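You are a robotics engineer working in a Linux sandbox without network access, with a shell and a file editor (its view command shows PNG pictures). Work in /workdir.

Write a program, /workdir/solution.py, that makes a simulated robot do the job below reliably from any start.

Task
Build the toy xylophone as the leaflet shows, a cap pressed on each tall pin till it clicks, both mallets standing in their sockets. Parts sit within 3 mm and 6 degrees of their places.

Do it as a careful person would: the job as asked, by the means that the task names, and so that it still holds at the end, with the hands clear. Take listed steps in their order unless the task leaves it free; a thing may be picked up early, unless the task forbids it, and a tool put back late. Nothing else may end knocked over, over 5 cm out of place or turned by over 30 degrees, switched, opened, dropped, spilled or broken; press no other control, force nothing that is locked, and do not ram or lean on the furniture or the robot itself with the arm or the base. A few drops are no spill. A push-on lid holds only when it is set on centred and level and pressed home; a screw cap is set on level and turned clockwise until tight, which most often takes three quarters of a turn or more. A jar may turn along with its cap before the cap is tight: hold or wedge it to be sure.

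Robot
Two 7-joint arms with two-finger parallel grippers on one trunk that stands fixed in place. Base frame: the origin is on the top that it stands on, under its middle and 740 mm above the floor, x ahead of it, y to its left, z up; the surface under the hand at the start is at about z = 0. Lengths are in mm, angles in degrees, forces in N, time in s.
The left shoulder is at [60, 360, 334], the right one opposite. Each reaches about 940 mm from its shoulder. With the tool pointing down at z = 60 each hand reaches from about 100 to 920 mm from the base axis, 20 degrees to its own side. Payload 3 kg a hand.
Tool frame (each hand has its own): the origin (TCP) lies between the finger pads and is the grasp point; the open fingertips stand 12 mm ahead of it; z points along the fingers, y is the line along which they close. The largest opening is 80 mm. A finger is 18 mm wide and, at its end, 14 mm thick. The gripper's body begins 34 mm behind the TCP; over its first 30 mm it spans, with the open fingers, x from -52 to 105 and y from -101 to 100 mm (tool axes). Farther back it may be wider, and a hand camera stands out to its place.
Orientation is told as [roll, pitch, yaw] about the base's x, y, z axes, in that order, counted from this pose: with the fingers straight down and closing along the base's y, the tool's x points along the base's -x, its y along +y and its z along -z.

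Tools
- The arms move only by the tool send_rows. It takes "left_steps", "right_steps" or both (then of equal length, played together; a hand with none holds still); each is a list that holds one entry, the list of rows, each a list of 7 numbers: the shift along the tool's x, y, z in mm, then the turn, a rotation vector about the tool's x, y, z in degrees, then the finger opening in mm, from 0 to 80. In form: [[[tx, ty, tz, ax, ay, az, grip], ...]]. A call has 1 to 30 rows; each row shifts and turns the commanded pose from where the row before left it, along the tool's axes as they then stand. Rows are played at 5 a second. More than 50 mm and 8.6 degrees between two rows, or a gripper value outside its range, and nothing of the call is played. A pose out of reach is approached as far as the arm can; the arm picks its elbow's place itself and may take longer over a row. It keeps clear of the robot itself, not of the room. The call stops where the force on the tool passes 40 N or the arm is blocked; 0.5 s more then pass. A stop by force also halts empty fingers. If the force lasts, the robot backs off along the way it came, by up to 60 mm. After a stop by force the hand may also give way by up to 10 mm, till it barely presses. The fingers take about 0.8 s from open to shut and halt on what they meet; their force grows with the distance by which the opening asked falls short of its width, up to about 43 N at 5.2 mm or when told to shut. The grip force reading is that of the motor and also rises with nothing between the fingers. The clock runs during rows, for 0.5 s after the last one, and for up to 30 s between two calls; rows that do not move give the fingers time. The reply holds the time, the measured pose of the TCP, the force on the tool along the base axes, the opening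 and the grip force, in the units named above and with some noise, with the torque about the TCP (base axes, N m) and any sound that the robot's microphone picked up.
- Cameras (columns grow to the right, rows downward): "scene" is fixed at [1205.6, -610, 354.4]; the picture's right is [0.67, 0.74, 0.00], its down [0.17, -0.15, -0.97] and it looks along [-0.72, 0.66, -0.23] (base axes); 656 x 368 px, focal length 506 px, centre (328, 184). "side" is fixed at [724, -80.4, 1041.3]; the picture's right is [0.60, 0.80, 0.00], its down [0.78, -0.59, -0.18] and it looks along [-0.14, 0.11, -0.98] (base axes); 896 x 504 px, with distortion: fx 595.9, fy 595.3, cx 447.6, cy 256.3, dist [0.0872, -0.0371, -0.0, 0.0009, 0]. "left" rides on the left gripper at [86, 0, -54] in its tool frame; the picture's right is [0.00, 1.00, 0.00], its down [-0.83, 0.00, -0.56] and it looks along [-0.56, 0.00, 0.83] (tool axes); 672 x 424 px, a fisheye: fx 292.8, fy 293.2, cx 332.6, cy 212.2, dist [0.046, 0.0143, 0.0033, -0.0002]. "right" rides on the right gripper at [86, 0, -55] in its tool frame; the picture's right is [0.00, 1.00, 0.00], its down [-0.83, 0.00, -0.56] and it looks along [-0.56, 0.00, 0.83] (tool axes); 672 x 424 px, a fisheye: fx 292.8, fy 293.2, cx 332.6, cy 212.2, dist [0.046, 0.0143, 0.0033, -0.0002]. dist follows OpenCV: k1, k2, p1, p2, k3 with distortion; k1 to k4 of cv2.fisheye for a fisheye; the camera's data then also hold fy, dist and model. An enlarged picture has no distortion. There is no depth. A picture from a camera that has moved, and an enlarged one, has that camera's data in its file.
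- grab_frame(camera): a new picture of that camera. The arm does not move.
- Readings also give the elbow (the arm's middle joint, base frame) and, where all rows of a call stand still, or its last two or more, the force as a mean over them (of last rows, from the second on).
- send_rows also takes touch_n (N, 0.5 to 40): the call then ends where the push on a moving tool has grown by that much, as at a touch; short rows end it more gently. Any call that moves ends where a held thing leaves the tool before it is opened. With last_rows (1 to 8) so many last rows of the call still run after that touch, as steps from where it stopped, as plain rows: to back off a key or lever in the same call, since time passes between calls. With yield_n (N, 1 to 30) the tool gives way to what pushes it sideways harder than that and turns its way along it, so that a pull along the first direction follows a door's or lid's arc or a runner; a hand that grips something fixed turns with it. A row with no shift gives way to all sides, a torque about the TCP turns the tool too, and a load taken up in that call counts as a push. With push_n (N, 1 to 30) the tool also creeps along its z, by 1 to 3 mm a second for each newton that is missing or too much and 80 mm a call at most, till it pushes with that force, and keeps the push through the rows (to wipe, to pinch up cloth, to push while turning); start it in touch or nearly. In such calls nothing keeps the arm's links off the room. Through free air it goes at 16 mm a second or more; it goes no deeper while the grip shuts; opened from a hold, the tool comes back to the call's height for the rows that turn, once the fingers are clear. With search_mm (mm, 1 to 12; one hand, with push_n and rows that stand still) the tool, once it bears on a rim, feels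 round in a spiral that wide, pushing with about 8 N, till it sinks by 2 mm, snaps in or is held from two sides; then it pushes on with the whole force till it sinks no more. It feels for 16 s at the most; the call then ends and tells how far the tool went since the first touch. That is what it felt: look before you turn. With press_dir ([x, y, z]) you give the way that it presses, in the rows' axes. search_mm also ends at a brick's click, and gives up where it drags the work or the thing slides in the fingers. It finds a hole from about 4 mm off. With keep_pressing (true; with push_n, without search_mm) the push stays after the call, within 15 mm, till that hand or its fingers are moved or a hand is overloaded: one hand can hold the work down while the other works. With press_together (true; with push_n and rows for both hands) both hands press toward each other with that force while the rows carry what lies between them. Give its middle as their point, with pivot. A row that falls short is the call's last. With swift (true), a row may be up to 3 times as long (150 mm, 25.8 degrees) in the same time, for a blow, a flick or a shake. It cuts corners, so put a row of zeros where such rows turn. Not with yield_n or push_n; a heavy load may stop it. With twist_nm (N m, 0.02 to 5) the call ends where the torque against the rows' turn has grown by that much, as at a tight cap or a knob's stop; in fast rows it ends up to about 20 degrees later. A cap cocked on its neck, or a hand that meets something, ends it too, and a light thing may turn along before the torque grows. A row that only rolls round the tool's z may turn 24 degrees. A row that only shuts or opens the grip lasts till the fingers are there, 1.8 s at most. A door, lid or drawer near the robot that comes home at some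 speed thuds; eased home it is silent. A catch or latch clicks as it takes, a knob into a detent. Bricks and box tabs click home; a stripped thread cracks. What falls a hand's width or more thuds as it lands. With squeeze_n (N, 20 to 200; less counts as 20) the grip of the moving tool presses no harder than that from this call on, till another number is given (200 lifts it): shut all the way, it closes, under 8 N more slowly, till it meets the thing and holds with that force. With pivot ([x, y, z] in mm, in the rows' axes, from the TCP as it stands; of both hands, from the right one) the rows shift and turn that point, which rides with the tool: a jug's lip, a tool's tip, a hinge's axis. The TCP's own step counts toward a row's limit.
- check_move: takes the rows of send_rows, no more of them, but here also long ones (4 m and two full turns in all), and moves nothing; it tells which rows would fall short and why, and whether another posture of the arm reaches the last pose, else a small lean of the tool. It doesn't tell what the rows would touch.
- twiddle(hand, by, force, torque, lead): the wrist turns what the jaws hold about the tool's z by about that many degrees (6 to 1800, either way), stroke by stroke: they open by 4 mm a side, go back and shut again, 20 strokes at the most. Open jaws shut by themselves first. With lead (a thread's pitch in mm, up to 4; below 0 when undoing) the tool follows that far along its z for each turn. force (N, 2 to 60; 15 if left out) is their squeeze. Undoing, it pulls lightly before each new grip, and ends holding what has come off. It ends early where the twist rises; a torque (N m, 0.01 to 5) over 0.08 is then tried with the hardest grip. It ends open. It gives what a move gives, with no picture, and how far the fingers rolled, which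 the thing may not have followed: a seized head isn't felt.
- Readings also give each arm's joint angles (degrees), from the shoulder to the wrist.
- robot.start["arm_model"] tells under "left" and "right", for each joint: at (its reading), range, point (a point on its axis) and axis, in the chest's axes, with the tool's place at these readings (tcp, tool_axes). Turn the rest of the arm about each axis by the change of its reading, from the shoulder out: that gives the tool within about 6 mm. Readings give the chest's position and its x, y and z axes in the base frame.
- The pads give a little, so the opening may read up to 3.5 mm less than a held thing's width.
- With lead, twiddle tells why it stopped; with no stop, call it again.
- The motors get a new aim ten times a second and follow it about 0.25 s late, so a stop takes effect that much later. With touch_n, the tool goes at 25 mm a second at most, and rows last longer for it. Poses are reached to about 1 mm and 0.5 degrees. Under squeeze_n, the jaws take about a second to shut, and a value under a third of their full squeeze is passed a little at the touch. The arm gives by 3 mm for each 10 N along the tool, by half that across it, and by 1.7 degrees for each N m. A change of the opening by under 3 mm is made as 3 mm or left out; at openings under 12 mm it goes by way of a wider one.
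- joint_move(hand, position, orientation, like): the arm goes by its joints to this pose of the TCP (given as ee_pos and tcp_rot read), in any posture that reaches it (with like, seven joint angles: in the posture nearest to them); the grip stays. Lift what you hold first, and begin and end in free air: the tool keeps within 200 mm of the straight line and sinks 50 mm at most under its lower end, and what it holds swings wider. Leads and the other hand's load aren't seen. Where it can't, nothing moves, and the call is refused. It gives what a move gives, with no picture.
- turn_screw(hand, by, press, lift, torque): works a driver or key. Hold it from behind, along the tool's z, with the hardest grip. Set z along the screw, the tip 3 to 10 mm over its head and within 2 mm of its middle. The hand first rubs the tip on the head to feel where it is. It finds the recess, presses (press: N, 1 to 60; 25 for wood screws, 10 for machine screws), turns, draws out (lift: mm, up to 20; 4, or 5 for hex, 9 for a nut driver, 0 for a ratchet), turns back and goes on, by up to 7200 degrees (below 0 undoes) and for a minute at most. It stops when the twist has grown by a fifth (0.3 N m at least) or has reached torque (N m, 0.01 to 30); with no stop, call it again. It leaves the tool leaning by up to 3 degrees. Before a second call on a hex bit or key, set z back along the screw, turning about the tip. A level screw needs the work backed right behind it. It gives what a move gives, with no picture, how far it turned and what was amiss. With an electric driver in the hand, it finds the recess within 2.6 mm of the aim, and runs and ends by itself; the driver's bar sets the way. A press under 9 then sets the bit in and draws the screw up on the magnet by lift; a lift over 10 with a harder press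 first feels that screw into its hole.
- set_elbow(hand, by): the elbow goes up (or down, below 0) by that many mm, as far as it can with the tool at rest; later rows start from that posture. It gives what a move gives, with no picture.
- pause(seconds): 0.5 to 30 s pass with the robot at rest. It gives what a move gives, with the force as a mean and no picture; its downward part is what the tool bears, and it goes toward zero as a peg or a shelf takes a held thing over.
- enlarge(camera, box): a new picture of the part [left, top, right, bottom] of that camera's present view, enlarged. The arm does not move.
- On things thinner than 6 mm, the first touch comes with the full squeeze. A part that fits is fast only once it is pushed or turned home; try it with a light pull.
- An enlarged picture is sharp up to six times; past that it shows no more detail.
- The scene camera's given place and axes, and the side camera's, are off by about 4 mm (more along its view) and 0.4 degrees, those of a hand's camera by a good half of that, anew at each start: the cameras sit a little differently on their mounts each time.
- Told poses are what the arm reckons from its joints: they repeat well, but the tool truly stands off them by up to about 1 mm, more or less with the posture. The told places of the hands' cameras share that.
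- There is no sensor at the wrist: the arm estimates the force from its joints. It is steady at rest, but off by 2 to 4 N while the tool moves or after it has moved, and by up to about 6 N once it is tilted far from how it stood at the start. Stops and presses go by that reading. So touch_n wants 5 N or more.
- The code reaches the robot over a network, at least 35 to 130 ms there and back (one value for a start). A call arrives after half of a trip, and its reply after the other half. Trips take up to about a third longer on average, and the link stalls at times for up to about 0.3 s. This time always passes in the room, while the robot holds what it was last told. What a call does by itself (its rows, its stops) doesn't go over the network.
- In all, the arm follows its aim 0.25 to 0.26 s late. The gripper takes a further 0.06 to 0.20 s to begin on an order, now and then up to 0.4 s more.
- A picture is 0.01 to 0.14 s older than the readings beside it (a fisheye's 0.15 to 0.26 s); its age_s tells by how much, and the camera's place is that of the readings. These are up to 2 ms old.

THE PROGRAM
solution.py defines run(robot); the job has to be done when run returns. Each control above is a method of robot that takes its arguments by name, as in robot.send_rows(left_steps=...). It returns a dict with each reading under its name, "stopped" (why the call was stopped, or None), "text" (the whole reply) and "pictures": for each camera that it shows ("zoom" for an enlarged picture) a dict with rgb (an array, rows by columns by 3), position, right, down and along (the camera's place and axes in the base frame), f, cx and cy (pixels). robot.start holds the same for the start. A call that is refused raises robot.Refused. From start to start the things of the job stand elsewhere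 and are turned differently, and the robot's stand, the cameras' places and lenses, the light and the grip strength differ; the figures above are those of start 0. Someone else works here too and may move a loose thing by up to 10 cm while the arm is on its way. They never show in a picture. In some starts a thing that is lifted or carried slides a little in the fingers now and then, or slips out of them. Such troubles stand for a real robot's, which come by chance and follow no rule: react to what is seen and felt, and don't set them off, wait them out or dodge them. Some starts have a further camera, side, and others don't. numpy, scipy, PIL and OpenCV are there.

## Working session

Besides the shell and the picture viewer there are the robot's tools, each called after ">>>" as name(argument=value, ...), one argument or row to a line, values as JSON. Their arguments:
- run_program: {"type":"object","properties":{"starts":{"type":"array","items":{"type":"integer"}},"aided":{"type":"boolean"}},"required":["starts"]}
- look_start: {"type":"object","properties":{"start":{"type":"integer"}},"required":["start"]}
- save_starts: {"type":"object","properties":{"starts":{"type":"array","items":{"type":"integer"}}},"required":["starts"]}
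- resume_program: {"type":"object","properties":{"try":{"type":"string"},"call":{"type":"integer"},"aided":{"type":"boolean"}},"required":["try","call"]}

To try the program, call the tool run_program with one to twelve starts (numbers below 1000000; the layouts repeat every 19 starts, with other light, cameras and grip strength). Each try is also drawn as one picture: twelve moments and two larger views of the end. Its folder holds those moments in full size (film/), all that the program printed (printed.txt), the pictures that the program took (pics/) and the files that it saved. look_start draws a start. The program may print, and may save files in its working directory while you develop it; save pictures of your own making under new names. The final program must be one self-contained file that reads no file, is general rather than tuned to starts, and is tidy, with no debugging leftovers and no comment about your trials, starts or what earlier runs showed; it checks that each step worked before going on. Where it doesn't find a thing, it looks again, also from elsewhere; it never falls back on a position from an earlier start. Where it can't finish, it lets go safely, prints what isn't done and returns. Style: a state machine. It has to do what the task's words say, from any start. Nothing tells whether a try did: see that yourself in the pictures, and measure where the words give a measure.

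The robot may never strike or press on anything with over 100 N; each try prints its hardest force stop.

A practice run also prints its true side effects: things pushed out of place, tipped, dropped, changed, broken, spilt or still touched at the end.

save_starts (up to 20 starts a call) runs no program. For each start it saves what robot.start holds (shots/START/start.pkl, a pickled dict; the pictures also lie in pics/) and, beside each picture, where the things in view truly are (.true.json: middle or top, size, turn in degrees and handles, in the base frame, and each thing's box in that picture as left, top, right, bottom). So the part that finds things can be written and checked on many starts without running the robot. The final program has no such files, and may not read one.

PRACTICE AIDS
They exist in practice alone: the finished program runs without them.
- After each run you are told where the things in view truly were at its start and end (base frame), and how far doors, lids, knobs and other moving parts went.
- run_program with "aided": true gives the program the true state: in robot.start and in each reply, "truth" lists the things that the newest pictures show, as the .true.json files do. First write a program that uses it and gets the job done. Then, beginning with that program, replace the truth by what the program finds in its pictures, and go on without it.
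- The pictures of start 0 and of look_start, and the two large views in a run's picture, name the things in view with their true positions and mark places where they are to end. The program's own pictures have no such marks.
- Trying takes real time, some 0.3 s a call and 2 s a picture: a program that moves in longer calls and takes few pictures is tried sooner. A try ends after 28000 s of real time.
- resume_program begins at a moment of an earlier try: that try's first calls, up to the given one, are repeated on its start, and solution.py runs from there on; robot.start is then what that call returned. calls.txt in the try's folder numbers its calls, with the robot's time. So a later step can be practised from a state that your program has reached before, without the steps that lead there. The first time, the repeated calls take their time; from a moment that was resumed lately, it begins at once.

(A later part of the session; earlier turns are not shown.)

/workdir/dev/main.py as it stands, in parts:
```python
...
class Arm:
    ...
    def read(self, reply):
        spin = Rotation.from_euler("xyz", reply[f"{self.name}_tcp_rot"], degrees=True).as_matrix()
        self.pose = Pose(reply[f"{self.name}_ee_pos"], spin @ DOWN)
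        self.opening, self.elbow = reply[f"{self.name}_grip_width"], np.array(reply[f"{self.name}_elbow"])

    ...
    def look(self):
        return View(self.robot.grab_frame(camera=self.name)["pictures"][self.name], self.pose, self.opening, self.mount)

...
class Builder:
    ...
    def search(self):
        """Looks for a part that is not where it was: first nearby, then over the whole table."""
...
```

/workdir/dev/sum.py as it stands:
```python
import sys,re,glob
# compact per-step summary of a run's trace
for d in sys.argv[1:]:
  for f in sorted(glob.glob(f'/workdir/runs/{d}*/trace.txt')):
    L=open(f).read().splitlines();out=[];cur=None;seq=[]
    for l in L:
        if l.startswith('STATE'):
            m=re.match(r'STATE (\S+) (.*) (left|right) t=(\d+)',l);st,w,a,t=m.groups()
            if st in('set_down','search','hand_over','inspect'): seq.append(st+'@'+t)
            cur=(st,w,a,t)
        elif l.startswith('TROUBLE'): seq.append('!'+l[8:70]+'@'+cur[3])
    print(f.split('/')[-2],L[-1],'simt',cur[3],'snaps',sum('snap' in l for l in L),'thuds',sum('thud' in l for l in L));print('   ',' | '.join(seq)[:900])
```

>>> run_program(
  starts=[2,3,4,5,6,7],
)

```text
start 2: the program ran to its end; ended at 842 s after 722 calls; force stops 0; side effects: none; picture: runs/016_start2/film.png
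truly, at the start (base frame, mm): xylophone frame middle [533.0, -206.0, 26.0], turned 87.0 degrees; red xylophone bar middle [450.0, 140.0, 5.0], turned -90.0 degrees; orange xylophone bar middle [450.0, 100.0, 5.0], turned -90.0 degrees; yellow xylophone bar middle [460.0, 60.0, 5.0], turned -90.0 degrees; green xylophone bar middle [466.0, 17.0, 5.0], turned -85.0 degrees; teal xylophone bar middle [655.0, 237.0, 5.0], turned -90.0 degrees; blue xylophone bar middle [598.0, 194.0, 5.0], turned -87.0 degrees; purple xylophone bar middle [597.0, 145.0, 5.0], turned -88.0 degrees; pink xylophone bar middle [585.0, 100.0, 5.0], turned -90.0 degrees; xylophone mallet middle [451.0, 180.0, 10.0], turned -90.0 degrees; xylophone mallet middle [444.0, 242.0, 10.0], turned -94.0 degrees; pin cap middle [677.0, 11.0, 8.0], turned 15.0 degrees; pin cap middle [677.0, -49.0, 8.0], turned 105.0 degrees; pin cap middle [589.0, -13.0, 8.0], turned -25.0 degrees; pin cap middle [604.0, 33.0, 8.0], turned 2.0 degrees; pin cap middle [672.0, 61.0, 8.0], turned -100.0 degrees
truly, at the end (base frame, mm): xylophone frame middle [528.0, -211.0, 26.0], turned 86.0 degrees; red xylophone bar middle [521.0, -340.0, 35.0], turned -94.0 degrees; orange xylophone bar middle [523.0, -303.0, 35.0], turned -94.0 degrees; yellow xylophone bar middle [525.0, -266.0, 35.0], turned -94.0 degrees; green xylophone bar middle [527.0, -229.0, 35.0], turned -94.0 degrees; teal xylophone bar middle [530.0, -192.0, 35.0], turned -94.0 degrees; blue xylophone bar middle [533.0, -155.0, 35.0], turned -94.0 degrees; purple xylophone bar middle [535.0, -118.0, 35.0], turned 86.0 degrees; pink xylophone bar middle [537.0, -81.0, 35.0], turned -93.0 degrees; xylophone mallet middle [462.0, -121.0, 86.0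], turned 27.0 degrees; xylophone mallet middle [465.0, -77.0, 86.0], turned 132.0 degrees; pin cap middle [496.0, -190.0, 49.0], turned 17.0 degrees; pin cap middle [483.0, -301.0, 49.0], turned 97.0 degrees; pin cap middle [479.0, -338.0, 49.0], turned -58.0 degrees; pin cap middle [491.0, -227.0, 49.0], turned -16.0 degrees; pin cap middle [507.0, -80.0, 49.0], turned -116.0 degrees
Trouble: the blue bar is not where it was
Trouble: the cap stands on its pin's tip
Trouble: the cap stands on its pin's tip
Trouble: the cap stands on its pin's tip
Trouble: the cap stands on its pin's tip

start 3: the program ran to its end; ended at 890 s after 1457 calls; force stops 0; side effects: none; picture: runs/016_start3/film.png
truly, at the start (base frame, mm): xylophone frame middle [466.0, -35.0, 26.0], turned -4.0 degrees; red xylophone bar middle [149.0, 134.0, 5.0], turned -45.0 degrees; orange xylophone bar middle [177.0, 106.0, 5.0], turned -45.0 degrees; yellow xylophone bar middle [212.0, 85.0, 5.0], turned -45.0 degrees; green xylophone bar middle [240.0, 57.0, 5.0], turned -45.0 degrees; teal xylophone bar middle [185.0, 318.0, 5.0], turned -53.0 degrees; blue xylophone bar middle [238.0, 295.0, 5.0], turned -44.0 degrees; purple xylophone bar middle [258.0, 244.0, 5.0], turned -45.0 degrees; pink xylophone bar middle [272.0, 201.0, 5.0], turned -45.0 degrees; xylophone mallet middle [121.0, 163.0, 10.0], turned -45.0 degrees; xylophone mallet middle [56.0, 180.0, 10.0], turned -57.0 degrees; pin cap middle [352.0, 242.0, 8.0], turned -49.0 degrees; pin cap middle [329.0, 120.0, 8.0], turned 141.0 degrees; pin cap middle [384.0, 214.0, 8.0], turned -38.0 degrees; pin cap middle [288.0, 145.0, 8.0], turned 125.0 degrees; pin cap middle [355.0, 169.0, 8.0], turned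 -61.0 degrees
truly, at the end (base frame, mm): xylophone frame middle [465.0, -36.0, 26.0], turned -5.0 degrees; red xylophone bar middle [336.0, -24.0, 35.0], turned -5.0 degrees; orange xylophone bar middle [373.0, -27.0, 35.0], turned -4.0 degrees; yellow xylophone bar middle [410.0, -30.0, 35.0], turned -6.0 degrees; green xylophone bar middle [446.0, -33.0, 35.0], turned -5.0 degrees; teal xylophone bar middle [483.0, -37.0, 35.0], turned 175.0 degrees; blue xylophone bar middle [520.0, -40.0, 35.0], turned -5.0 degrees; purple xylophone bar middle [558.0, -43.0, 35.0], turned -5.0 degrees; pink xylophone bar middle [594.0, -48.0, 35.0], turned -4.0 degrees; xylophone mallet middle [556.0, 29.0, 86.0], turned 154.0 degrees; xylophone mallet middle [601.0, 25.0, 86.0], turned 145.0 degrees; pin cap middle [560.0, -14.0, 49.0], turned -85.0 degrees; pin cap middle [340.0, 17.0, 49.0], turned 137.0 degrees; pin cap middle [450.0, 2.0, 49.0], turned -42.0 degrees; pin cap middle [376.0, 11.0, 49.0], turned 92.0 degrees; pin cap middle [413.0, 6.0, 49.0], turned -67.0 degrees
Trouble: the cap stands on its pin's tip
Trouble: the cap stands on its pin's tip
Trouble: the cap stands on its pin's tip
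Trouble: the cap stands on its pin's tip
Trouble: a finger touched something beside the mallet

start 4: the program ran to its end; ended at 923 s after 794 calls; force stops 1, the hardest at 40 N; side effects: none; picture: runs/016_start4/film.png
truly, at the start (base frame, mm): xylophone frame middle [514.0, -225.0, 26.0], turned -58.0 degrees; red xylophone bar middle [450.0, 140.0, 5.0], turned -90.0 degrees; orange xylophone bar middle [450.0, 100.0, 5.0], turned -90.0 degrees; yellow xylophone bar middle [460.0, 60.0, 5.0], turned -90.0 degrees; green xylophone bar middle [460.0, 20.0, 5.0], turned -90.0 degrees; teal xylophone bar middle [633.0, 233.0, 5.0], turned -103.0 degrees; blue xylophone bar middle [605.0, 180.0, 5.0], turned -90.0 degrees; purple xylophone bar middle [605.0, 140.0, 5.0], turned -90.0 degrees; pink xylophone bar middle [585.0, 100.0, 5.0], turned -90.0 degrees; xylophone mallet middle [451.0, 180.0, 10.0], turned -90.0 degrees; xylophone mallet middle [438.0, 242.0, 10.0], turned -74.0 degrees; pin cap middle [556.0, -16.0, 8.0], turned 120.0 degrees; pin cap middle [676.0, -13.0, 8.0], turned 82.0 degrees; pin cap middle [607.0, -10.0, 8.0], turned 6.0 degrees; pin cap middle [589.0, 40.0, 8.0], turned -87.0 degrees; pin cap middle [662.0, 101.0, 8.0], turned -93.0 degrees
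truly, at the end (base frame, mm): xylophone frame middle [512.0, -227.0, 26.0], turned -58.0 degrees; red xylophone bar middle [444.0, -117.0, 35.0], turned 122.0 degrees; orange xylophone bar middle [464.0, -148.0, 35.0], turned -58.0 degrees; yellow xylophone bar middle [483.0, -180.0, 35.0], turned -58.0 degrees; green xylophone bar middle [502.0, -211.0, 35.0], turned -58.0 degrees; teal xylophone bar middle [522.0, -242.0, 35.0], turned 121.0 degrees; blue xylophone bar middle [542.0, -274.0, 36.0], turned -57.0 degrees; purple xylophone bar middle [560.0, -306.0, 35.0], turned -59.0 degrees; pink xylophone bar middle [581.0, -337.0, 35.0], turned -58.0 degrees; xylophone mallet middle [619.0, -261.0, 86.0], turned 1.0 degrees; xylophone mallet middle [620.0, -278.0, 78.0], turned 0.0 degrees; pin cap middle [479.0, -95.0, 49.0], turned 130.0 degrees; pin cap middle [551.0, -225.0, 49.0], turned 84.0 degrees; pin cap middle [497.0, -128.0, 49.0], turned -7.0 degrees; pin cap middle [533.0, -193.0, 49.0], turned -96.0 degrees; pin cap middle [605.0, -322.0, 49.0], turned -125.0 degrees
Trouble: the cap stands on its pin's tip
Trouble: the cap stands on its pin's tip
Trouble: the mallet does not stand in its socket
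Trouble: the mallet stands on its socket's rim
Trouble: the mallet stands on its socket's rim
No mallet is to be seen.
Not done: a mallet in socket 2

start 5: the program ran to its end; ended at 727 s after 667 calls; force stops 0; side effects: none; picture: runs/016_start5/film.png
truly, at the start (base frame, mm): xylophone frame middle [540.0, -90.0, 26.0], turned 90.0 degrees; red xylophone bar middle [450.0, 240.0, 5.0], turned -90.0 degrees; orange xylophone bar middle [450.0, 200.0, 5.0], turned -90.0 degrees; yellow xylophone bar middle [460.0, 160.0, 5.0], turned -90.0 degrees; green xylophone bar middle [469.0, 119.0, 5.0], turned -91.0 degrees; teal xylophone bar middle [615.0, 329.0, 5.0], turned -82.0 degrees; blue xylophone bar middle [605.0, 280.0, 5.0], turned -90.0 degrees; purple xylophone bar middle [605.0, 240.0, 5.0], turned -90.0 degrees; pink xylophone bar middle [585.0, 200.0, 5.0], turned -90.0 degrees; xylophone mallet middle [451.0, 280.0, 10.0], turned -90.0 degrees; xylophone mallet middle [461.0, 341.0, 10.0], turned -85.0 degrees; pin cap middle [665.0, 168.0, 8.0], turned -89.0 degrees; pin cap middle [617.0, 120.0, 8.0], turned 166.0 degrees; pin cap middle [572.0, 118.0, 8.0], turned -65.0 degrees; pin cap middle [664.0, 54.0, 8.0], turned -26.0 degrees; pin cap middle [670.0, 203.0, 8.0], turned -84.0 degrees
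truly, at the end (base frame, mm): xylophone frame middle [539.0, -89.0, 26.0], turned 90.0 degrees; red xylophone bar middle [539.0, -218.0, 35.0], turned -91.0 degrees; orange xylophone bar middle [539.0, -181.0, 35.0], turned -90.0 degrees; yellow xylophone bar middle [539.0, -144.0, 35.0], turned -91.0 degrees; green xylophone bar middle [539.0, -107.0, 35.0], turned -91.0 degrees; teal xylophone bar middle [539.0, -70.0, 35.0], turned -90.0 degrees; blue xylophone bar middle [539.0, -33.0, 35.0], turned -91.0 degrees; purple xylophone bar middle [540.0, 4.0, 35.0], turned 89.0 degrees; pink xylophone bar middle [540.0, 41.0, 35.0], turned -90.0 degrees; xylophone mallet middle [451.0, 280.0, 10.0], turned -90.0 degrees; xylophone mallet middle [461.0, 341.0, 10.0], turned -85.0 degrees; pin cap middle [509.0, 4.0, 49.0], turned -111.0 degrees; pin cap middle [503.0, -107.0, 49.0], turned 137.0 degrees; pin cap middle [497.0, -218.0, 49.0], turned -95.0 degrees; pin cap middle [502.0, -144.0, 49.0], turned -40.0 degrees; pin cap middle [510.0, 41.0, 49.0], turned -99.0 degrees
Trouble: the cap stands on its pin's tip
Trouble: the frame is not where it was
No cap is to be seen.
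Not done: a cap on the pink bar's tall pin
Not done: a mallet in socket 1
Not done: a mallet in socket 2

start 6: the program ran to its end; ended at 933 s after 798 calls; force stops 0; side effects: none; picture: runs/016_start6/film.png
truly, at the start (base frame, mm): xylophone frame middle [553.0, -129.0, 26.0], turned -59.0 degrees; red xylophone bar middle [450.0, 240.0, 5.0], turned -90.0 degrees; orange xylophone bar middle [450.0, 200.0, 5.0], turned -90.0 degrees; yellow xylophone bar middle [460.0, 160.0, 5.0], turned -90.0 degrees; green xylophone bar middle [460.0, 120.0, 5.0], turned -90.0 degrees; teal xylophone bar middle [603.0, 322.0, 5.0], turned -93.0 degrees; blue xylophone bar middle [602.0, 278.0, 5.0], turned -90.0 degrees; purple xylophone bar middle [605.0, 240.0, 5.0], turned -90.0 degrees; pink xylophone bar middle [585.0, 200.0, 5.0], turned -90.0 degrees; xylophone mallet middle [451.0, 280.0, 10.0], turned -90.0 degrees; xylophone mallet middle [437.0, 342.0, 10.0], turned -81.0 degrees; pin cap middle [637.0, 117.0, 8.0], turned -76.0 degrees; pin cap middle [673.0, 119.0, 8.0], turned -36.0 degrees; pin cap middle [560.0, 78.0, 8.0], turned -158.0 degrees; pin cap middle [625.0, 154.0, 8.0], turned 100.0 degrees; pin cap middle [653.0, 74.0, 8.0], turned 146.0 degrees
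truly, at the end (base frame, mm): xylophone frame middle [551.0, -128.0, 26.0], turned -59.0 degrees; red xylophone bar middle [484.0, -17.0, 35.0], turned -59.0 degrees; orange xylophone bar middle [504.0, -49.0, 35.0], turned 121.0 degrees; yellow xylophone bar middle [522.0, -81.0, 35.0], turned -59.0 degrees; green xylophone bar middle [541.0, -112.0, 35.0], turned -59.0 degrees; teal xylophone bar middle [560.0, -144.0, 35.0], turned -59.0 degrees; blue xylophone bar middle [580.0, -176.0, 35.0], turned 120.0 degrees; purple xylophone bar middle [598.0, -208.0, 35.0], turned 120.0 degrees; pink xylophone bar middle [617.0, -240.0, 35.0], turned -60.0 degrees; xylophone mallet middle [679.0, -204.0, 86.0], turned -14.0 degrees; xylophone mallet middle [656.0, -165.0, 86.0], turned 15.0 degrees; pin cap middle [607.0, -160.0, 49.0], turned -83.0 degrees; pin cap middle [624.0, -192.0, 49.0], turned -141.0 degrees; pin cap middle [520.0, 4.0, 49.0], turned -157.0 degrees; pin cap middle [589.0, -127.0, 49.0], turned 66.0 degrees; pin cap middle [572.0, -94.0, 49.0], turned 131.0 degrees
Trouble: a finger touched something beside the blue bar
Trouble: the blue bar is not between the fingers
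Trouble: the cap stands on its pin's tip
Trouble: the cap stands on its pin's tip

start 7: the program ran to its end; ended at 715 s after 4220 calls; force stops 0; side effects: none; picture: runs/016_start7/film.png
truly, at the start (base frame, mm): xylophone frame middle [457.0, -69.0, 26.0], turned 134.0 degrees; red xylophone bar middle [148.0, 134.0, 5.0], turned -45.0 degrees; orange xylophone bar middle [177.0, 106.0, 5.0], turned -45.0 degrees; yellow xylophone bar middle [212.0, 85.0, 5.0], turned -45.0 degrees; green xylophone bar middle [247.0, 34.0, 5.0], turned -32.0 degrees; teal xylophone bar middle [206.0, 333.0, 5.0], turned -41.0 degrees; blue xylophone bar middle [262.0, 312.0, 5.0], turned -50.0 degrees; purple xylophone bar middle [258.0, 244.0, 5.0], turned -45.0 degrees; pink xylophone bar middle [272.0, 202.0, 5.0], turned -45.0 degrees; xylophone mallet middle [121.0, 163.0, 10.0], turned -45.0 degrees; xylophone mallet middle [68.0, 196.0, 10.0], turned -49.0 degrees; pin cap middle [390.0, 218.0, 8.0], turned 108.0 degrees; pin cap middle [370.0, 129.0, 8.0], turned 167.0 degrees; pin cap middle [335.0, 152.0, 8.0], turned -59.0 degrees; pin cap middle [347.0, 195.0, 8.0], turned -180.0 degrees; pin cap middle [419.0, 144.0, 8.0], turned 146.0 degrees
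truly, at the end (base frame, mm): xylophone frame middle [457.0, -69.0, 26.0], turned 134.0 degrees; red xylophone bar middle [547.0, -161.0, 35.0], turned -46.0 degrees; orange xylophone bar middle [521.0, -134.0, 35.0], turned -46.0 degrees; yellow xylophone bar middle [496.0, -108.0, 35.0], turned -46.0 degrees; green xylophone bar middle [469.0, -82.0, 35.0], turned -46.0 degrees; teal xylophone bar middle [206.0, 333.0, 5.0], turned -41.0 degrees; blue xylophone bar middle [262.0, 312.0, 5.0], turned -50.0 degrees; purple xylophone bar middle [258.0, 244.0, 5.0], turned -45.0 degrees; pink xylophone bar middle [272.0, 202.0, 5.0], turned -45.0 degrees; xylophone mallet middle [121.0, 163.0, 10.0], turned -45.0 degrees; xylophone mallet middle [68.0, 196.0, 10.0], turned -49.0 degrees; pin cap middle [390.0, 218.0, 8.0], turned 108.0 degrees; pin cap middle [370.0, 129.0, 8.0], turned 167.0 degrees; pin cap middle [335.0, 152.0, 8.0], turned -59.0 degrees; pin cap middle [347.0, 195.0, 8.0], turned -180.0 degrees; pin cap middle [419.0, 144.0, 8.0], turned 146.0 degrees
Trouble: no hand gets at the teal bar
Trouble: no hand gets at the teal bar
Trouble: no hand gets at the teal bar
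Trouble: no hand gets at the teal bar
Trouble: no hand gets at the teal bar
Trouble: no hand gets at the teal bar
Trouble: no hand gets at the teal bar
Trouble: no hand gets at the teal bar
Trouble: no hand gets at the teal bar
Trouble: no hand gets at the teal bar
Trouble: no hand gets at the teal bar
Not done: the teal bar on its pins
Not done: the blue bar on its pins
Not done: the purple bar on its pins
Not done: the pink bar on its pins
Not done: a cap on the red bar's tall pin
Not done: a cap on the orange bar's tall pin
Not done: a cap on the yellow bar's tall pin
Not done: a cap on the green bar's tall pin
Not done: a cap on the teal bar's tall pin
Not done: a cap on the blue bar's tall pin
Not done: a cap on the purple bar's tall pin
Not done: a cap on the pink bar's tall pin
Not done: a mallet in socket 1
Not done: a mallet in socket 2
```

```bash
cd /workdir; python3 dev/sum.py 016 | cut -c1-600; cat > dev/show.py <<'E'
import sys,re
# show.py run 'text' occurrence before after : compact lines around a trace line
f=f'/workdir/runs/{sys.argv[1]}/trace.txt';L=open(f).read().splitlines()
idx=[i for i,l in enumerate(L) if sys.argv[2] in l][int(sys.argv[3])]
q=len(sys.argv)>6
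for l in L[max(idx-int(sys.argv[4]),0):idx+int(sys.argv[5])+1]:
    if 'grab_frame' in l or 'enlarge' in l: print(l.split()[0],end=' ');continue
    if not q: l=re.sub(r' q \[.*?\]','',l)
    l=re.sub(r'stopped in row (\d+) \(\w+ hand\): ',r'STOP\1 ',l).replace('the force on the tool changed by as much as was asked; the','touch').replace(', ',',').replace('send ','').replace('  ->','')
    print(l.strip()[:190])
E
python3 dev/show.py 016_start2 "pin's tip" 0 20 62
```

```text
016_start2 END real 1025 cpu 69 done 18 troubles 5 simt 833 snaps 8 thuds 0
    !the blue bar is not where it was@248 | !the cap stands on its pin's tip@474 | !the cap stands on its pin's tip@526 | !the cap stands on its pin's tip@574 | !the cap stands on its pin's tip@672 | hand_over@722 | hand_over@787 | inspect@828
016_start3 END real 1265 cpu 76 done 18 troubles 5 simt 882 snaps 8 thuds 0
    set_down@236 | !the cap stands on its pin's tip@471 | !the cap stands on its pin's tip@513 | !the cap stands on its pin's tip@554 | !the cap stands on its pin's tip@663 | hand_over@713 | !a finger touched something beside the mallet@770 | set_down@806 | hand_over@836 | inspect@876
016_start4 END real 1211 cpu 76 done 17 troubles 5 simt 916 snaps 8 thuds 0
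    !the cap stands on its pin's tip@390 | !the cap stands on its pin's tip@643 | hand_over@695 | !the mallet does not stand in its socket@734 | hand_over@757 | !the mallet stands on its socket's rim@779 | !the mallet stands on its socket's rim@812 | search@852
016_start5 END real 890 cpu 64 done 15 troubles 2 simt 722 snaps 8 thuds 0
    !the cap stands on its pin's tip@496 | !the frame is not where it was@647 | search@650
016_start6 END real 1108 cpu 77 done 18 troubles 4 simt 926 snaps 8 thuds 0
    !a finger touched something beside the blue bar@234 | !the blue bar is not between the fingers@250 | set_down@306 | !the cap stands on its pin's tip@441 | set_down@648 | !the cap stands on its pin's tip@687 | set_down@737 | hand_over@824 | hand_over@885 | inspect@924
016_start7 END real 2360 cpu 111 done 4 troubles 11 simt 677 snaps 0 thuds 0
    !no hand gets at the teal bar@228 | search@228 | !no hand gets at the teal bar@271 | search@277 | !no hand gets at the teal bar@316 | search@322 | !no hand gets at the teal bar@362 | search@368 | !no hand gets at the teal bar@406 | search@412 | !no hand gets at the teal bar@451 | search@457 | !no hand gets at the teal bar@495 | search@501 | !no hand gets at the teal bar@539 | search@545 | !no hand gets at the teal bar@583 | search@589 | !no hand gets at the teal bar@626 | search@632 | !no hand gets at the teal bar@671
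#403 r 5 {'touch_n': 7} -> [604.2,32.3,16.0] [0.2,-0.2,45.1] w 28.1 F [-1.2,0.0,-0.2]
#404 r 2 [604.3,32.3,16.1] [0.2,-0.1,45.1] w 15.2 F [-1.2,-0.1,-0.1]
#405 r 3 [603.8,32.4,30.8] [0.2,-0.1,45.1] w 15.2 F [-2.0,-1.8,-1.2]
#406 r 3 [603.8,32.4,85.6] [0.2,-0.1,45.1] w 15.2 F [-1.3,-1.6,-0.1]
STATE deliver a cap on the green bar's tall pin right t=474 cpu=50
#407 fit measure_grip [604.2,32.9,77.0] y-134.9 t0.0 d [-0.75,-0.03,0.03] [-0.0,0.0,-0.0] n37 s0.97 f0.73
STATE seat_cap a cap on the green bar's tall pin right t=474 cpu=51
#409 r 8 [494.0,-222.2,80.5] [0.1,-0.4,25.9] w 15.2 F [1.3,-1.4,-0.9]
#410 fit measure_grip [494.4,-221.8,72.0] y-154.1 t0.3 d [0.1,-0.08,0.02] [0.0,-0.0,0.0] n36 s0.94 f0.92
#411 fit track_frame [532.5,-205.3,0.0] y86.2 t0.0 d [0.26,-0.04,0.0] [0.0,0.0,0.0] n972 s0.80 f0.91
#412 r 2 [494.5,-221.3,73.3] [0.1,0.1,26.4] w 15.2 F [0.1,-0.4,-1.4]
#413 r 2 [495.8,-221.4,71.4] [0.1,0.1,26.0] w 15.2 F [0.5,-0.4,-0.8]
#414 r 2 [494.4,-222.5,69.3] [0.5,-0.3,26.4] w 15.2 F [0.4,-0.7,-1.3]
#415 r 2 [495.7,-221.4,69.4] [0.1,0.1,26.0] w 15.2 F [0.7,0.0,-0.8]
#416 r 2 [494.5,-222.1,69.0] [0.3,-0.1,26.3] w 15.2 F [1.2,-1.6,-1.0]
#417 r 2 [495.5,-222.3,70.1] [0.3,-0.2,26.3] w 15.2 F [1.6,-1.6,-1.7]
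#418 r 5 {'touch_n': 8} -> [495.1,-221.4,64.7] [0.3,-0.1,26.3] w 15.2 F [0.0,-2.5,-0.2] STOP4 touch commanded pose now l
TROUBLE the cap stands on its pin's tip
STATE recover a cap on the green bar's tall pin right t=485 cpu=51
#419 r 3 [495.4,-221.7,79.6] [0.3,-0.1,26.3] w 15.2 F [0.9,0.3,0.1]
#420 r 2 [494.9,-220.9,94.7] [-0.1,0.0,26.3] w 15.2 F [0.0,-1.0,1.0]
STATE deliver a cap on the green bar's tall pin right t=487 cpu=51
#421 fit measure_grip [495.0,-220.8,86.2] y-153.7 t0.3 d [0.38,0.05,0.01] [0.0,-0.0,-0.0] n35 s0.97 f0.94
STATE seat_cap a cap on the green bar's tall pin right t=487 cpu=51
#423 r 2 [495.7,-221.8,79.8] [0.3,-0.4,26.3] w 15.2 F [-0.4,-0.3,-1.4]
#424 fit measure_grip [496.3,-221.4,71.3] y-153.7 t0.3 d [-0.52,0.05,0.03] [-0.0,-0.0,0.0] n37 s1.00 f0.95
#425 fit track_frame [532.5,-205.5,0.0] y86.2 t0.0 d [-0.1,-0.07,0.0] [0.0,0.0,-0.0] n982 s0.79 f0.90
#426 r 2 [494.9,-222.2,73.6] [0.3,-0.4,26.3] w 15.2 F [1.0,-0.2,-1.1]
#427 r 2 [494.9,-221.5,71.1] [-0.1,0.0,25.8] w 15.2 F [-0.5,-1.1,-1.4]
#428 r 2 [495.2,-221.4,69.4] [0.3,0.3,26.3] w 15.2 F [-1.6,-1.2,-1.5]
#429 r 2 [494.7,-222.4,69.4] [0.3,-0.4,26.3] w 15.2 F [-0.9,-0.6,-1.4]
#430 r 2 [494.8,-221.1,69.4] [0.0,-0.1,26.0] w 15.2 F [-0.8,-0.4,-1.5]
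#431 r 2 [495.4,-222.4,69.4] [0.0,-0.1,26.0] w 15.2 F [-0.6,-0.5,-1.5]
#432 r 4 {'touch_n': 8} -> [495.3,-222.5,63.9] [0.8,-0.1,25.9] w 15.2 F [-0.4,0.1,-1.3] STOP4 touch commanded pose now l
#433 r 5 {'push_n': 10,'search_mm': 3} -> [490.7,-223.8,58.0] [0.3,-0.7,26.2] w 15.2 F [0.1,-0.7,-0.4] STOP5 it sank and bears again,or is held from two sides; the commanded pose is now t
#434 r 5 {'push_n': 18} -> [490.9,-224.2,57.0] [0.3,-0.7,26.2] w 15.2 F [-6.5,-3.0,16.7]  ['heard: snap']
#435 r 2 [490.7,-224.2,57.0] [0.4,-0.7,26.1] w 24.1 F [-0.2,-0.9,0.1]
#436 r 3 [490.7,-224.1,65.9] [0.4,-0.7,26.1] w 24.1 F [-2.6,-1.4,0.2]
#437 r 3 [490.4,-224.1,110.7] [0.4,-0.7,26.1] w 24.1 F [-1.3,-0.2,-0.6]
STATE check_cap a cap on the green bar's tall pin right t=508 cpu=51
#438 fit track_frame [531.7,-207.5,0.0] y86.1 t0.0 d [-2.08,0.69,0.0] [0.0,0.0,-0.1] n1141 s0.71 f0.89
fit track_frame [528.5,-207.2,0.0] y86.1 t0.0 d [-2.01,3.9,0.0] [0.0,0.0,-0.0] n994 s0.85 f0.91
fit track_frame [530.9,-207.4,0.0] y86.1 t0.0 d [0.0,0.82,0.0] [0.0,0.0,0.0] n1134 s0.71 f0.91
fit track_frame [528.1,-213.7,0.0] y86.1 t0.0 d [0.48,-0.05,0.0] [0.0,0.0,-0.0] n1207 s0.34 f0.60
fit track_frame [528.3,-207.3,0.0] y86.1 t0.0 d [3.41,0.24,0.0] [0.0,0.0,-0.1] n1148 s0.90 f0.91
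fit track_frame [528.2,-207.3,0.0] y86.1 t0.0 d [-0.08,0.26,0.0] [0.0,0.0,-0.1] n1153 s0.91 f0.91
fit track_frame [528.3,-207.3,0.0] y86.1 t0.0 d [-3.58,0.23,0.0] [0.0,0.0,-0.1] n1151 s0.90 f0.91
fit track_frame [528.8,-201.0,0.0] y86.0 t0.0 d [-0.84,0.12,0.0] [0.0,0.0,-0.1] n1189 s0.39 f0.62
fit track_frame [528.2,-207.3,0.0] y86.1 t0.0 d [-0.0,0.01,0.0] [0.0,0.0,-0.0] n1151 s0.91 f0.91
fit sees_seated [490.2,-224.3,48.8] y86.1 t0.0 d [-1.06,0.98,-0.2] [0.0,0.0,0.0] n36 s1.00 f0.81
STATE choose a cap on the green bar's tall pin right t=508 cpu=52
#440 r 9 [676.8,11.5,100.6] [-0.3,0.1,45.2] w 50.2 F [-0.6,0.2,-1.8]
way right cost 0.8 [677.3,11.1,15.5] y-135.0 t0.0 open 28.0 grip [0.0,0.0,8.0] y-135.0 t0.0
STATE aim a cap on the teal bar's tall pin right t=514 cpu=54
#441 #443 r 2 [677.3,9.9,100.6] [0.2,-0.2,44.8] w 50.2 F [-1.4,0.3,0.3]
way right cost 0.2 [676.6,10.3,15.5] y-135.0 t0.0 open 28.0 grip [0.0,0.0,8.0] y-135.0 t0.0
STATE grasp a cap on the teal bar's tall pin right t=516 cpu=55
#444 r 4 [676.5,10.4,43.8] [0.0,0.1,45.2] w 28.1 F [1.8,-0.2,-1.2]
#445 fit grasp [677.4,11.1,7.5] y0.0 t0.0 d [0.84,0.77,0.0] [0.0,0.0,0.0] n41 s1.00 f0.93
#446 r 2 [677.3,11.5,33.0] [0.0,0.1,45.1] w 28.1 F [1.7,-0.5,-1.8]
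#447 r 2 [677.0,10.4,31.7] [0.0,0.1,44.6] w 28.1 F [1.5,-0.2,-0.9]
#448 r 2 [677.5,11.5,29.8] [0.0,0.1,45.1] w 28.1 F [0.5,-0.8,-0.9]
#449 r 5 {'touch_n': 7} -> [677.4,11.2,14.1] [0.2,-0.3,45.1] w 28.1 F [-1.7,-0.8,-0.1]
#450 r 2 [677.8,11.0,15.3] [0.2,-0.4,45.1] w 14.5 F [-0.1,0.0,1.0]
#451 r 3 [677.5,10.7,29.9] [0.2,-0.4,45.1] w 14.5 F [-1.0,-0.2,-1.0]
#452 r 3 [677.4,11.6,85.3] [0.2,-0.4,45.1] w 14.5 F [-0.2,-1.9,0.0]
STATE deliver a cap on the teal bar's tall pin right t=526 cpu=55
#453 fit measure_grip [676.7,11.0,77.5] y-134.9 t0.0 d [0.67,-0.06,0.01] [0.0,-0.0,-0.0] n33 s0.97 f0.73
STATE seat_cap a cap on the teal bar's tall pin right t=526 cpu=55
#455 r 8 [496.4,-186.0,78.0] [0.1,-0.2,40.9] w 14.5 F [0.2,0.3,-0.6]
#456 fit measure_grip [496.1,-186.3,70.2] y-139.1 t0.2 d [-0.45,0.08,0.02] [-0.0,0.0,-0.0] n32 s1.00 f0.78
#457 
```

```bash
cd /workdir && cat > dev/capstat.py <<'E'
import sys,re,glob,ast,numpy as np
kind=sys.argv[2] if len(sys.argv)>2 else 'seat_cap'
for f in sorted(glob.glob(f'/workdir/runs/{sys.argv[1]}*/trace.txt')):
    st=None;out=[];g=None
    for l in open(f):
        if l.startswith('STATE'): st=l.split()[1];continue
        if st!=kind: continue
        m=re.search(r'fit measure_grip (\[.*?\])',l)
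        if m and g is None: g=ast.literal_eval(m.group(1))[2]-z
        m=re.search(r'-> (\[.*?\])',l)
        if m:
            z=ast.literal_eval(m.group(1))[2]
            if 'touch_n' in l: out.append('%.1f%s'%(z+(g or 0),'*' if 'stopped' in l else ''));gg=g;g=None
            elif 'push_n' in l: out[-1]+='>%s%.1f%s'%('S' if 'search' in l else '',z+(gg or 0),'!' if 'snap' in l else '')
    print(f.split('/')[-2],' '.join(out))
E
python3 dev/capstat.py 01[56]; python3 dev/capstat.py 01[56] seat_bar
```

```text
015_start0 49.6>49.4>48.5! 50.0>49.6>48.2! 49.7>48.5! 49.9>49.8>48.5! 49.9*>48.8! 49.9>49.5>47.9! 50.3*>49.2! 49.9*>48.6!
015_start1 49.6*>48.1! 50.1>49.2>46.5! 49.9>48.3! 49.5>49.1>46.1! 49.8*>49.6>46.5! 49.7>49.4>45.9!
016_start2 49.6*>48.3! 49.6*>48.3! 49.6*>48.3! 56.2* 55.4*>S49.5>48.5! 55.4* 49.8*>48.4! 55.9* 55.8*>S50.0>48.5! 49.5>49.3>48.4! 56.1* 50.1>48.8!
016_start3 50.0>48.9! 50.4*>50.1>45.2! 58.0* 57.5*>S50.5>50.2>45.5! 55.9* 50.5*>49.3! 57.0* 58.5*>S50.3>49.2! 49.7*>48.6! 50.6>49.1! 58.5* 60.1*>S51.4>50.2>45.7!
016_start4 55.7* 56.2*>S50.7>49.1! 49.7*>49.3>44.0! 50.3*>49.0! 49.6*>49.4>46.2! 49.6>49.4>45.0! 49.6*>47.0! 49.3>48.4! 55.9* 50.5>49.2!
016_start5 49.7>48.6! 49.9>49.6>48.6! 49.4>49.1>48.4! 55.7* 55.7*>S49.7>48.6! 49.3>49.1>48.1! 49.4>48.3! 50.0>49.8>47.4! 49.8>49.5>48.4!
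016_start6 49.8>48.7! 56.3* 50.5*>50.0>48.1! 49.8*>48.7! 49.8>48.6! 49.9>49.7>45.9! 49.9>48.3! 56.4* 50.0*>49.8>48.0! 49.8>48.2!
016_start7 
015_start0 41.7 43.1 42.8 42.8 43.7 42.4 44.1 43.9
015_start1 42.5 44.0 42.2 41.7 42.6 41.9 53.3* 42.1 41.7
016_start2 42.3 43.2 42.1 42.0 42.1 42.5 42.7 42.6
016_start3 43.2 42.5 43.4 42.7 42.2 43.2 43.1 42.1
016_start4 44.4 43.6 43.7 44.0 42.6 44.1 43.2 42.4
016_start5 43.8 42.7 42.4 44.0 42.2 42.6 42.2 42.0
016_start6 43.0 42.4 43.7 41.8 43.0 43.2 42.8 42.4
016_start7 43.5 44.1 43.1 42.9
```

```bash
cd /workdir && grep -h "mount" runs/016_start3/trace.txt | cut -c1-170; grep -n -B1 -A1 "search_mm" runs/016_start3/trace.txt | cut -c1-150 | sed 's/ q \[.*//'; python3 dev/show.py 016_start3 "pin's tip" 0 12 0; python3 dev/show.py 016_start5 "frame is not" 0 22 0
```

```text
    fit calibrate [466.0, -34.5, 0.0] y-4.3 t0.0 d [-0.95, -1.26, 0.0] [0.0, 0.0, 0.1] n2440 s0.95 f0.93 mount [ 1.42 -0.21 -0.16] [-0.    0.02  0.01]
    fit calibrate [465.5, -34.5, 0.0] y-4.3 t0.0 d [-0.46, -0.04, 0.0] [0.0, 0.0, -0.0] n3982 s0.91 f0.95 mount [-0.52 -0.09  0.39] [0.01 0.11 0.08]
    fit calibrate [466.8, -35.5, 0.0] y-4.2 t0.0 d [2.55, -1.5, 0.0] [0.0, 0.0, -0.1] n2434 s0.93 f0.91 mount [-0.42 -0.3  -4.58] [ 0.07 -0.12 -0.07]
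    fit calibrate [466.2, -35.5, 0.0] y-4.2 t0.0 d [-0.55, -0.09, 0.0] [0.0, 0.0, 0.0] n3988 s0.89 f0.95 mount [0.36 0.28 0.34] [ 0.07 -0.11 -0.06]
1171-  #962 send r 4 {'touch_n': 8} -> [413.7, 7.2, 64.5] [0.2, -0.3, 115.7] w 15.3 F [-0.9, -1.5, 2.1]
1172:  #963 send r 5 {'push_n': 10, 'search_mm': 3} -> [413.2, 6.6, 57.5] [0.0, 0.0, 115.8] w 15.3 F [-1.2, -1.5, 2.9]
1173-  #964 send r 5 {'push_n': 18} -> [413.4, 6.7, 57.2] [-0.1, 0.0, 115.8] w 15.3 F [-5.9, -6.5, 18.2]
--
1322-  #1049 send r 4 {'touch_n': 8} -> [486.2, 0.7, 65.0] [-0.3, -0.4, 130.8] w 14.4 F [0.7, -0.4, 0.8]
1323:  #1050 send r 5 {'push_n': 10, 'search_mm': 3} -> [486.7, -2.8, 56.8] [-0.2, -0.5, 131.0] w 14.4 F [1.0, -2.7, 2.2]
1324-  #1051 send r 5 {'push_n': 18} -> [486.6, -2.9, 55.7] [-0.1, -0.5, 131.0] w 14.4 F [-4.3, -8.7, 17.1]
--
1524-  #1157 send r 5 {'touch_n': 8} -> [594.1, -15.5, 66.7] [0.0, -0.8, 160.2] w 15.0 F [2.3, -1.3, 0.6]
1525:  #1158 send r 5 {'push_n': 10, 'search_mm': 3} -> [596.4, -17.3, 58.0] [-0.3, -0.5, 160.2] w 15.0 F [0.0, -0.6, 1.5]
1526-  #1159 send r 5 {'push_n': 18} -> [597.3, -17.7, 56.8] [-0.4, -0.2, 160.2] w 14.4 F [-4.9, -5.5, 18.1]
#941 r 6 [413.3,6.6,77.6] [0.1,-0.1,115.7] w 15.3 F [-1.5,0.0,0.0]
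#942 fit measure_grip [413.0,5.2,70.6] y-64.3 t0.1 d [0.34,-0.01,-0.0] [0.0,-0.0,0.0] n35 s1.00 f0.57
#943 fit track_frame [465.1,-34.5,0.0] y-4.4 t0.0 d [-0.42,-0.11,0.0] [0.0,0.0,-0.3] n821 s0.80 f0.94
#944 r 2 [412.2,8.3,71.5] [0.2,-0.1,115.7] w 15.3 F [-0.2,-2.8,1.5]
#945 r 2 [413.6,7.9,69.9] [0.2,-0.1,115.7] w 15.3 F [-0.4,-1.2,1.9]
#946 r 2 [412.4,8.5,67.9] [0.1,-0.1,115.2] w 15.3 F [0.0,-1.0,1.7]
#947 r 2 [413.2,7.3,67.8] [0.4,0.4,115.7] w 15.3 F [-0.3,-0.5,0.6]
#948 r 2 [413.2,8.4,68.3] [0.4,-0.6,115.7] w 15.3 F [-0.9,0.3,0.5]
#949 r 2 [413.3,8.4,68.3] [0.2,0.1,115.2] w 15.3 F [-1.3,0.5,0.9]
#950 r 5 {'touch_n': 8} -> [413.2,7.3,65.0] [0.2,0.1,115.2] w 15.3 F [-1.0,-0.7,1.6] STOP3 touch commanded pose now l
TROUBLE the cap stands on its pin's tip
#598 l 2 [511.4,38.4,70.8] [0.1,-0.2,-75.3] w 14.0 F [2.2,-1.6,3.1]
#599 l 2 [511.7,39.0,69.1] [-0.3,0.1,-75.8] w 14.0 F [1.7,-1.7,2.7]
#600 l 2 [511.6,38.9,69.2] [0.1,-0.2,-75.3] w 14.0 F [1.0,-1.5,3.1]
#601 l 5 {'touch_n': 8} -> [511.3,39.3,57.8] [0.1,-0.1,-75.3] w 14.0 F [1.5,3.1,5.4]
#602 l 5 {'push_n': 18} -> [511.4,39.3,57.5] [0.2,-0.1,-75.3] w 14.0 F [-3.1,6.2,17.7]
#603 l 5 {'push_n': 30} -> [511.3,39.3,56.4] [0.2,-0.1,-75.3] w 14.0 F [-7.7,9.4,29.1]  ['heard: snap']
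#604 l 2 [510.9,39.4,56.2] [0.1,-0.2,-75.3] w 24.1 F [1.0,0.5,1.9]
#605 l 3 [511.3,38.9,60.7] [0.1,-0.2,-75.3] w 24.1 F [1.0,0.7,0.9]
#606 l 3 [511.0,39.1,105.0] [0.1,-0.2,-75.3] w 24.1 F [0.8,-1.1,0.0]
STATE check_cap a cap on the pink bar's tall pin left t=647 cpu=56
#607 fit track_frame [539.6,-90.9,0.0] y89.7 t0.0 d [-0.98,-0.18,0.0] [0.0,0.0,0.2] n726 s0.53 f0.77
fit track_frame [539.5,-90.6,0.0] y89.7 t0.0 d [-0.75,-0.06,0.0] [0.0,0.0,0.1] n643 s0.50 f0.74
fit track_frame [539.6,-90.9,0.0] y89.8 t0.0 d [-0.01,-0.04,0.0] [0.0,0.0,0.0] n728 s0.53 f0.77
fit track_frame [540.3,-95.9,0.0] y90.0 t0.0 d [1.75,-0.82,0.0] [0.0,0.0,0.4] n727 s0.46 f0.78
fit track_frame [539.6,-90.9,0.0] y89.7 t0.0 d [3.24,-0.12,0.0] [0.0,0.0,0.1] n737 s0.54 f0.76
fit track_frame [539.6,-90.9,0.0] y89.7 t0.0 d [-0.23,-0.12,0.0] [0.0,0.0,0.1] n729 s0.53 f0.77
fit track_frame [539.6,-90.9,0.0] y89.8 t0.0 d [-3.8,-0.15,0.0] [0.0,0.0,0.1] n702 s0.50 f0.77
fit track_frame [539.7,-84.4,0.0] y89.8 t0.0 d [-0.78,-0.21,0.0] [0.0,0.0,0.1] n744 s0.29 f0.53
fit track_frame [539.6,-90.9,0.0] y89.8 t0.0 d [0.03,-0.03,0.0] [0.0,0.0,0.0] n728 s0.53 f0.77
#609 l 9 [526.6,-78.0,260.6] [-0.1,0.0,-133.4] w 24.1 F [0.4,-0.4,1.1]
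#610 TROUBLE the frame is not where it was
```

```bash
cd /workdir && python3 dev/show.py 016_start4 "does not stand" 0 42 0 | cut -c1-150
```

```text
STATE seat_mallet a mallet in socket 1 right t=718 cpu=70
#644 fit measure_grip [520.7,52.4,205.0] y90.4 t45.5 d [-0.18,-0.16,0.8] [-0.0,1.1,-0.8] n158 s0.94 f1.00
#646 r 10 [619.1,-261.3,187.0] [0.8,0.8,2.3] w 25.1 F [0.1,-0.3,0.4]
#647 fit measure_grip [618.5,-261.2,185.2] y-109.1 t89.5 d [-0.01,0.03,-0.54] [-0.0,0.1,0.1] n158 s0.75 f0.97
fit measure_grip [618.5,-261.4,185.1] y-109.5 t89.6 d [0.02,0.06,-0.67] [-0.0,0.1,0.1] n158 s0.77 f0.97
fit measure_grip [618.0,-261.5,185.3] y-0.5 t89.7 d [-0.31,0.28,-0.77] [-0.0,-0.1,1.3] n158 s0.86 f0.97
fit measure_grip [618.7,-261.2,185.0] y-169.1 t89.0 d [0.2,0.07,-0.5] [-0.0,0.7,-0.1] n158 s0.66 f0.97
fit measure_grip [617.0,-261.5,185.9] y0.1 t89.7 d [-1.14,0.71,-0.74] [-0.0,-0.0,7.1] n160 s0.83 f0.93
fit measure_grip [618.8,-261.2,185.0] y-177.8 t89.9 d [0.3,0.28,-0.54] [-0.0,-0.4,1.0] n157 s0.39 f0.97
fit measure_grip [624.3,-261.4,182.1] y-126.2 t89.8 d [2.92,0.23,-0.92] [0.0,-0.2,0.1] n159 s0.74 f0.97
fit measure_grip [623.8,-261.2,182.5] y-1.3 t89.7 d [2.38,0.75,-0.72] [-0.0,-0.1,2.6] n161 s0.79 f0.96
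fit measure_grip [624.4,-261.4,182.1] y-175.3 t89.7 d [2.98,0.04,-0.89] [0.0,-0.1,-0.7] n160 s0.57 f0.96
fit measure_grip [623.0,-261.2,182.9] y-0.3 t89.8 d [1.61,1.42,-0.68] [-0.0,-0.0,8.6] n161 s0.71 f0.96
fit measure_grip [624.6,-261.4,182.1] y-174.7 t89.4 d [3.07,-0.33,-0.88] [0.0,0.2,-3.6] n160 s0.56 f0.97
fit measure_grip [613.1,-261.5,187.7] y-14.6 t89.5 d [-2.5,-0.58,-0.62] [0.0,0.2,-1.7] n158 s0.64 f0.93
fit measure_grip [612.4,-261.6,188.1] y-0.3 t89.7 d [-2.93,-0.44,-0.68] [0.0,0.0,-1.1] n157 s0.86 f0.94
fit measure_grip [613.4,-261.8,187.6] y-167.5 t89.1 d [-2.39,-0.27,-0.89] [0.0,0.5,-2.1] n157 s0.58 f0.93
fit measure_grip [610.8,-261.7,188.8] y0.7 t89.8 d [-3.99,0.15,-0.73] [-0.0,-0.0,3.9] n157 s0.88 f0.93
fit measure_grip [613.8,-261.2,187.4] y-178.3 t89.8 d [-2.24,-0.11,-0.33] [0.0,-0.5,-0.4] n160 s0.44 f0.92
#648 fit track_frame [512.9,-226.2,0.0] y-58.1 t0.0 d [0.08,0.75,0.0] [0.0,0.0,-0.4] n590 s0.89 f0.97
#649 r 3 [626.6,-259.4,181.8] [1.4,12.1,2.3] w 25.1 F [-0.7,-1.8,2.0]
#650 fit measure_grip [619.2,-259.7,185.1] y173.1 t89.8 d [0.08,-0.3,0.07] [-0.0,0.1,1.1] n157 s0.83 f0.93
#651 fit track_frame [512.8,-226.2,0.0] y-58.2 t0.0 d [0.05,-0.05,0.0] [0.0,0.0,-0.0] n772 s0.90 f0.98
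#652 r 2 [626.7,-260.0,176.1] [1.2,10.5,2.3] w 25.1 F [0.7,0.1,1.0]
#653 r 2 [626.6,-260.2,172.9] [1.2,10.5,2.3] w 25.1 F [0.4,0.3,1.7]
#654 r 2 [627.0,-260.2,171.8] [1.1,11.2,2.3] w 25.1 F [0.5,0.2,2.1]
#655 r 2 [625.9,-260.0,171.3] [1.1,10.8,1.9] w 25.1 F [1.0,0.1,1.1]
#656 r 2 [626.0,-259.9,172.3] [1.2,10.8,1.9] w 25.1 F [0.9,0.0,0.9]
#657 r 2 [626.9,-260.6,172.2] [1.2,10.8,2.4] w 25.1 F [0.7,-0.1,0.8]
#658 r 11 {'touch_n': 7} -> [627.5,-260.1,145.3] [1.1,10.8,2.4] w 25.1 F [0.4,0.6,2.4] STOP11 touch commanded pose now
#659 r 2 [626.6,-259.3,145.2] [1.2,10.8,2.4] w 42.1 F [1.0,0.3,2.3]
#660 r 3 [627.1,-259.6,160.3] [1.1,10.8,2.4] w 42.1 F [0.6,0.7,1.3]
#661 r 3 [626.7,-259.3,215.7] [1.1,10.8,2.4] w 42.1 F [1.2,-0.6,-0.6]
STATE check_mallet a mallet in socket 1 right t=734 cpu=71
#662 fit track_frame [512.9,-226.3,0.0] y-58.2 t0.0 d [0.08,0.04,0.0] [0.0,0.0,-0.0] n803 s0.78 f0.98
fit sees_seated [619.1,-260.4,146.0] y-58.2 t90.0 d [0.0,0.0,0.0] [0.0,0.0,0.0] n56 s0.00 f0.00
TROUBLE the mallet does not stand in its socket
```

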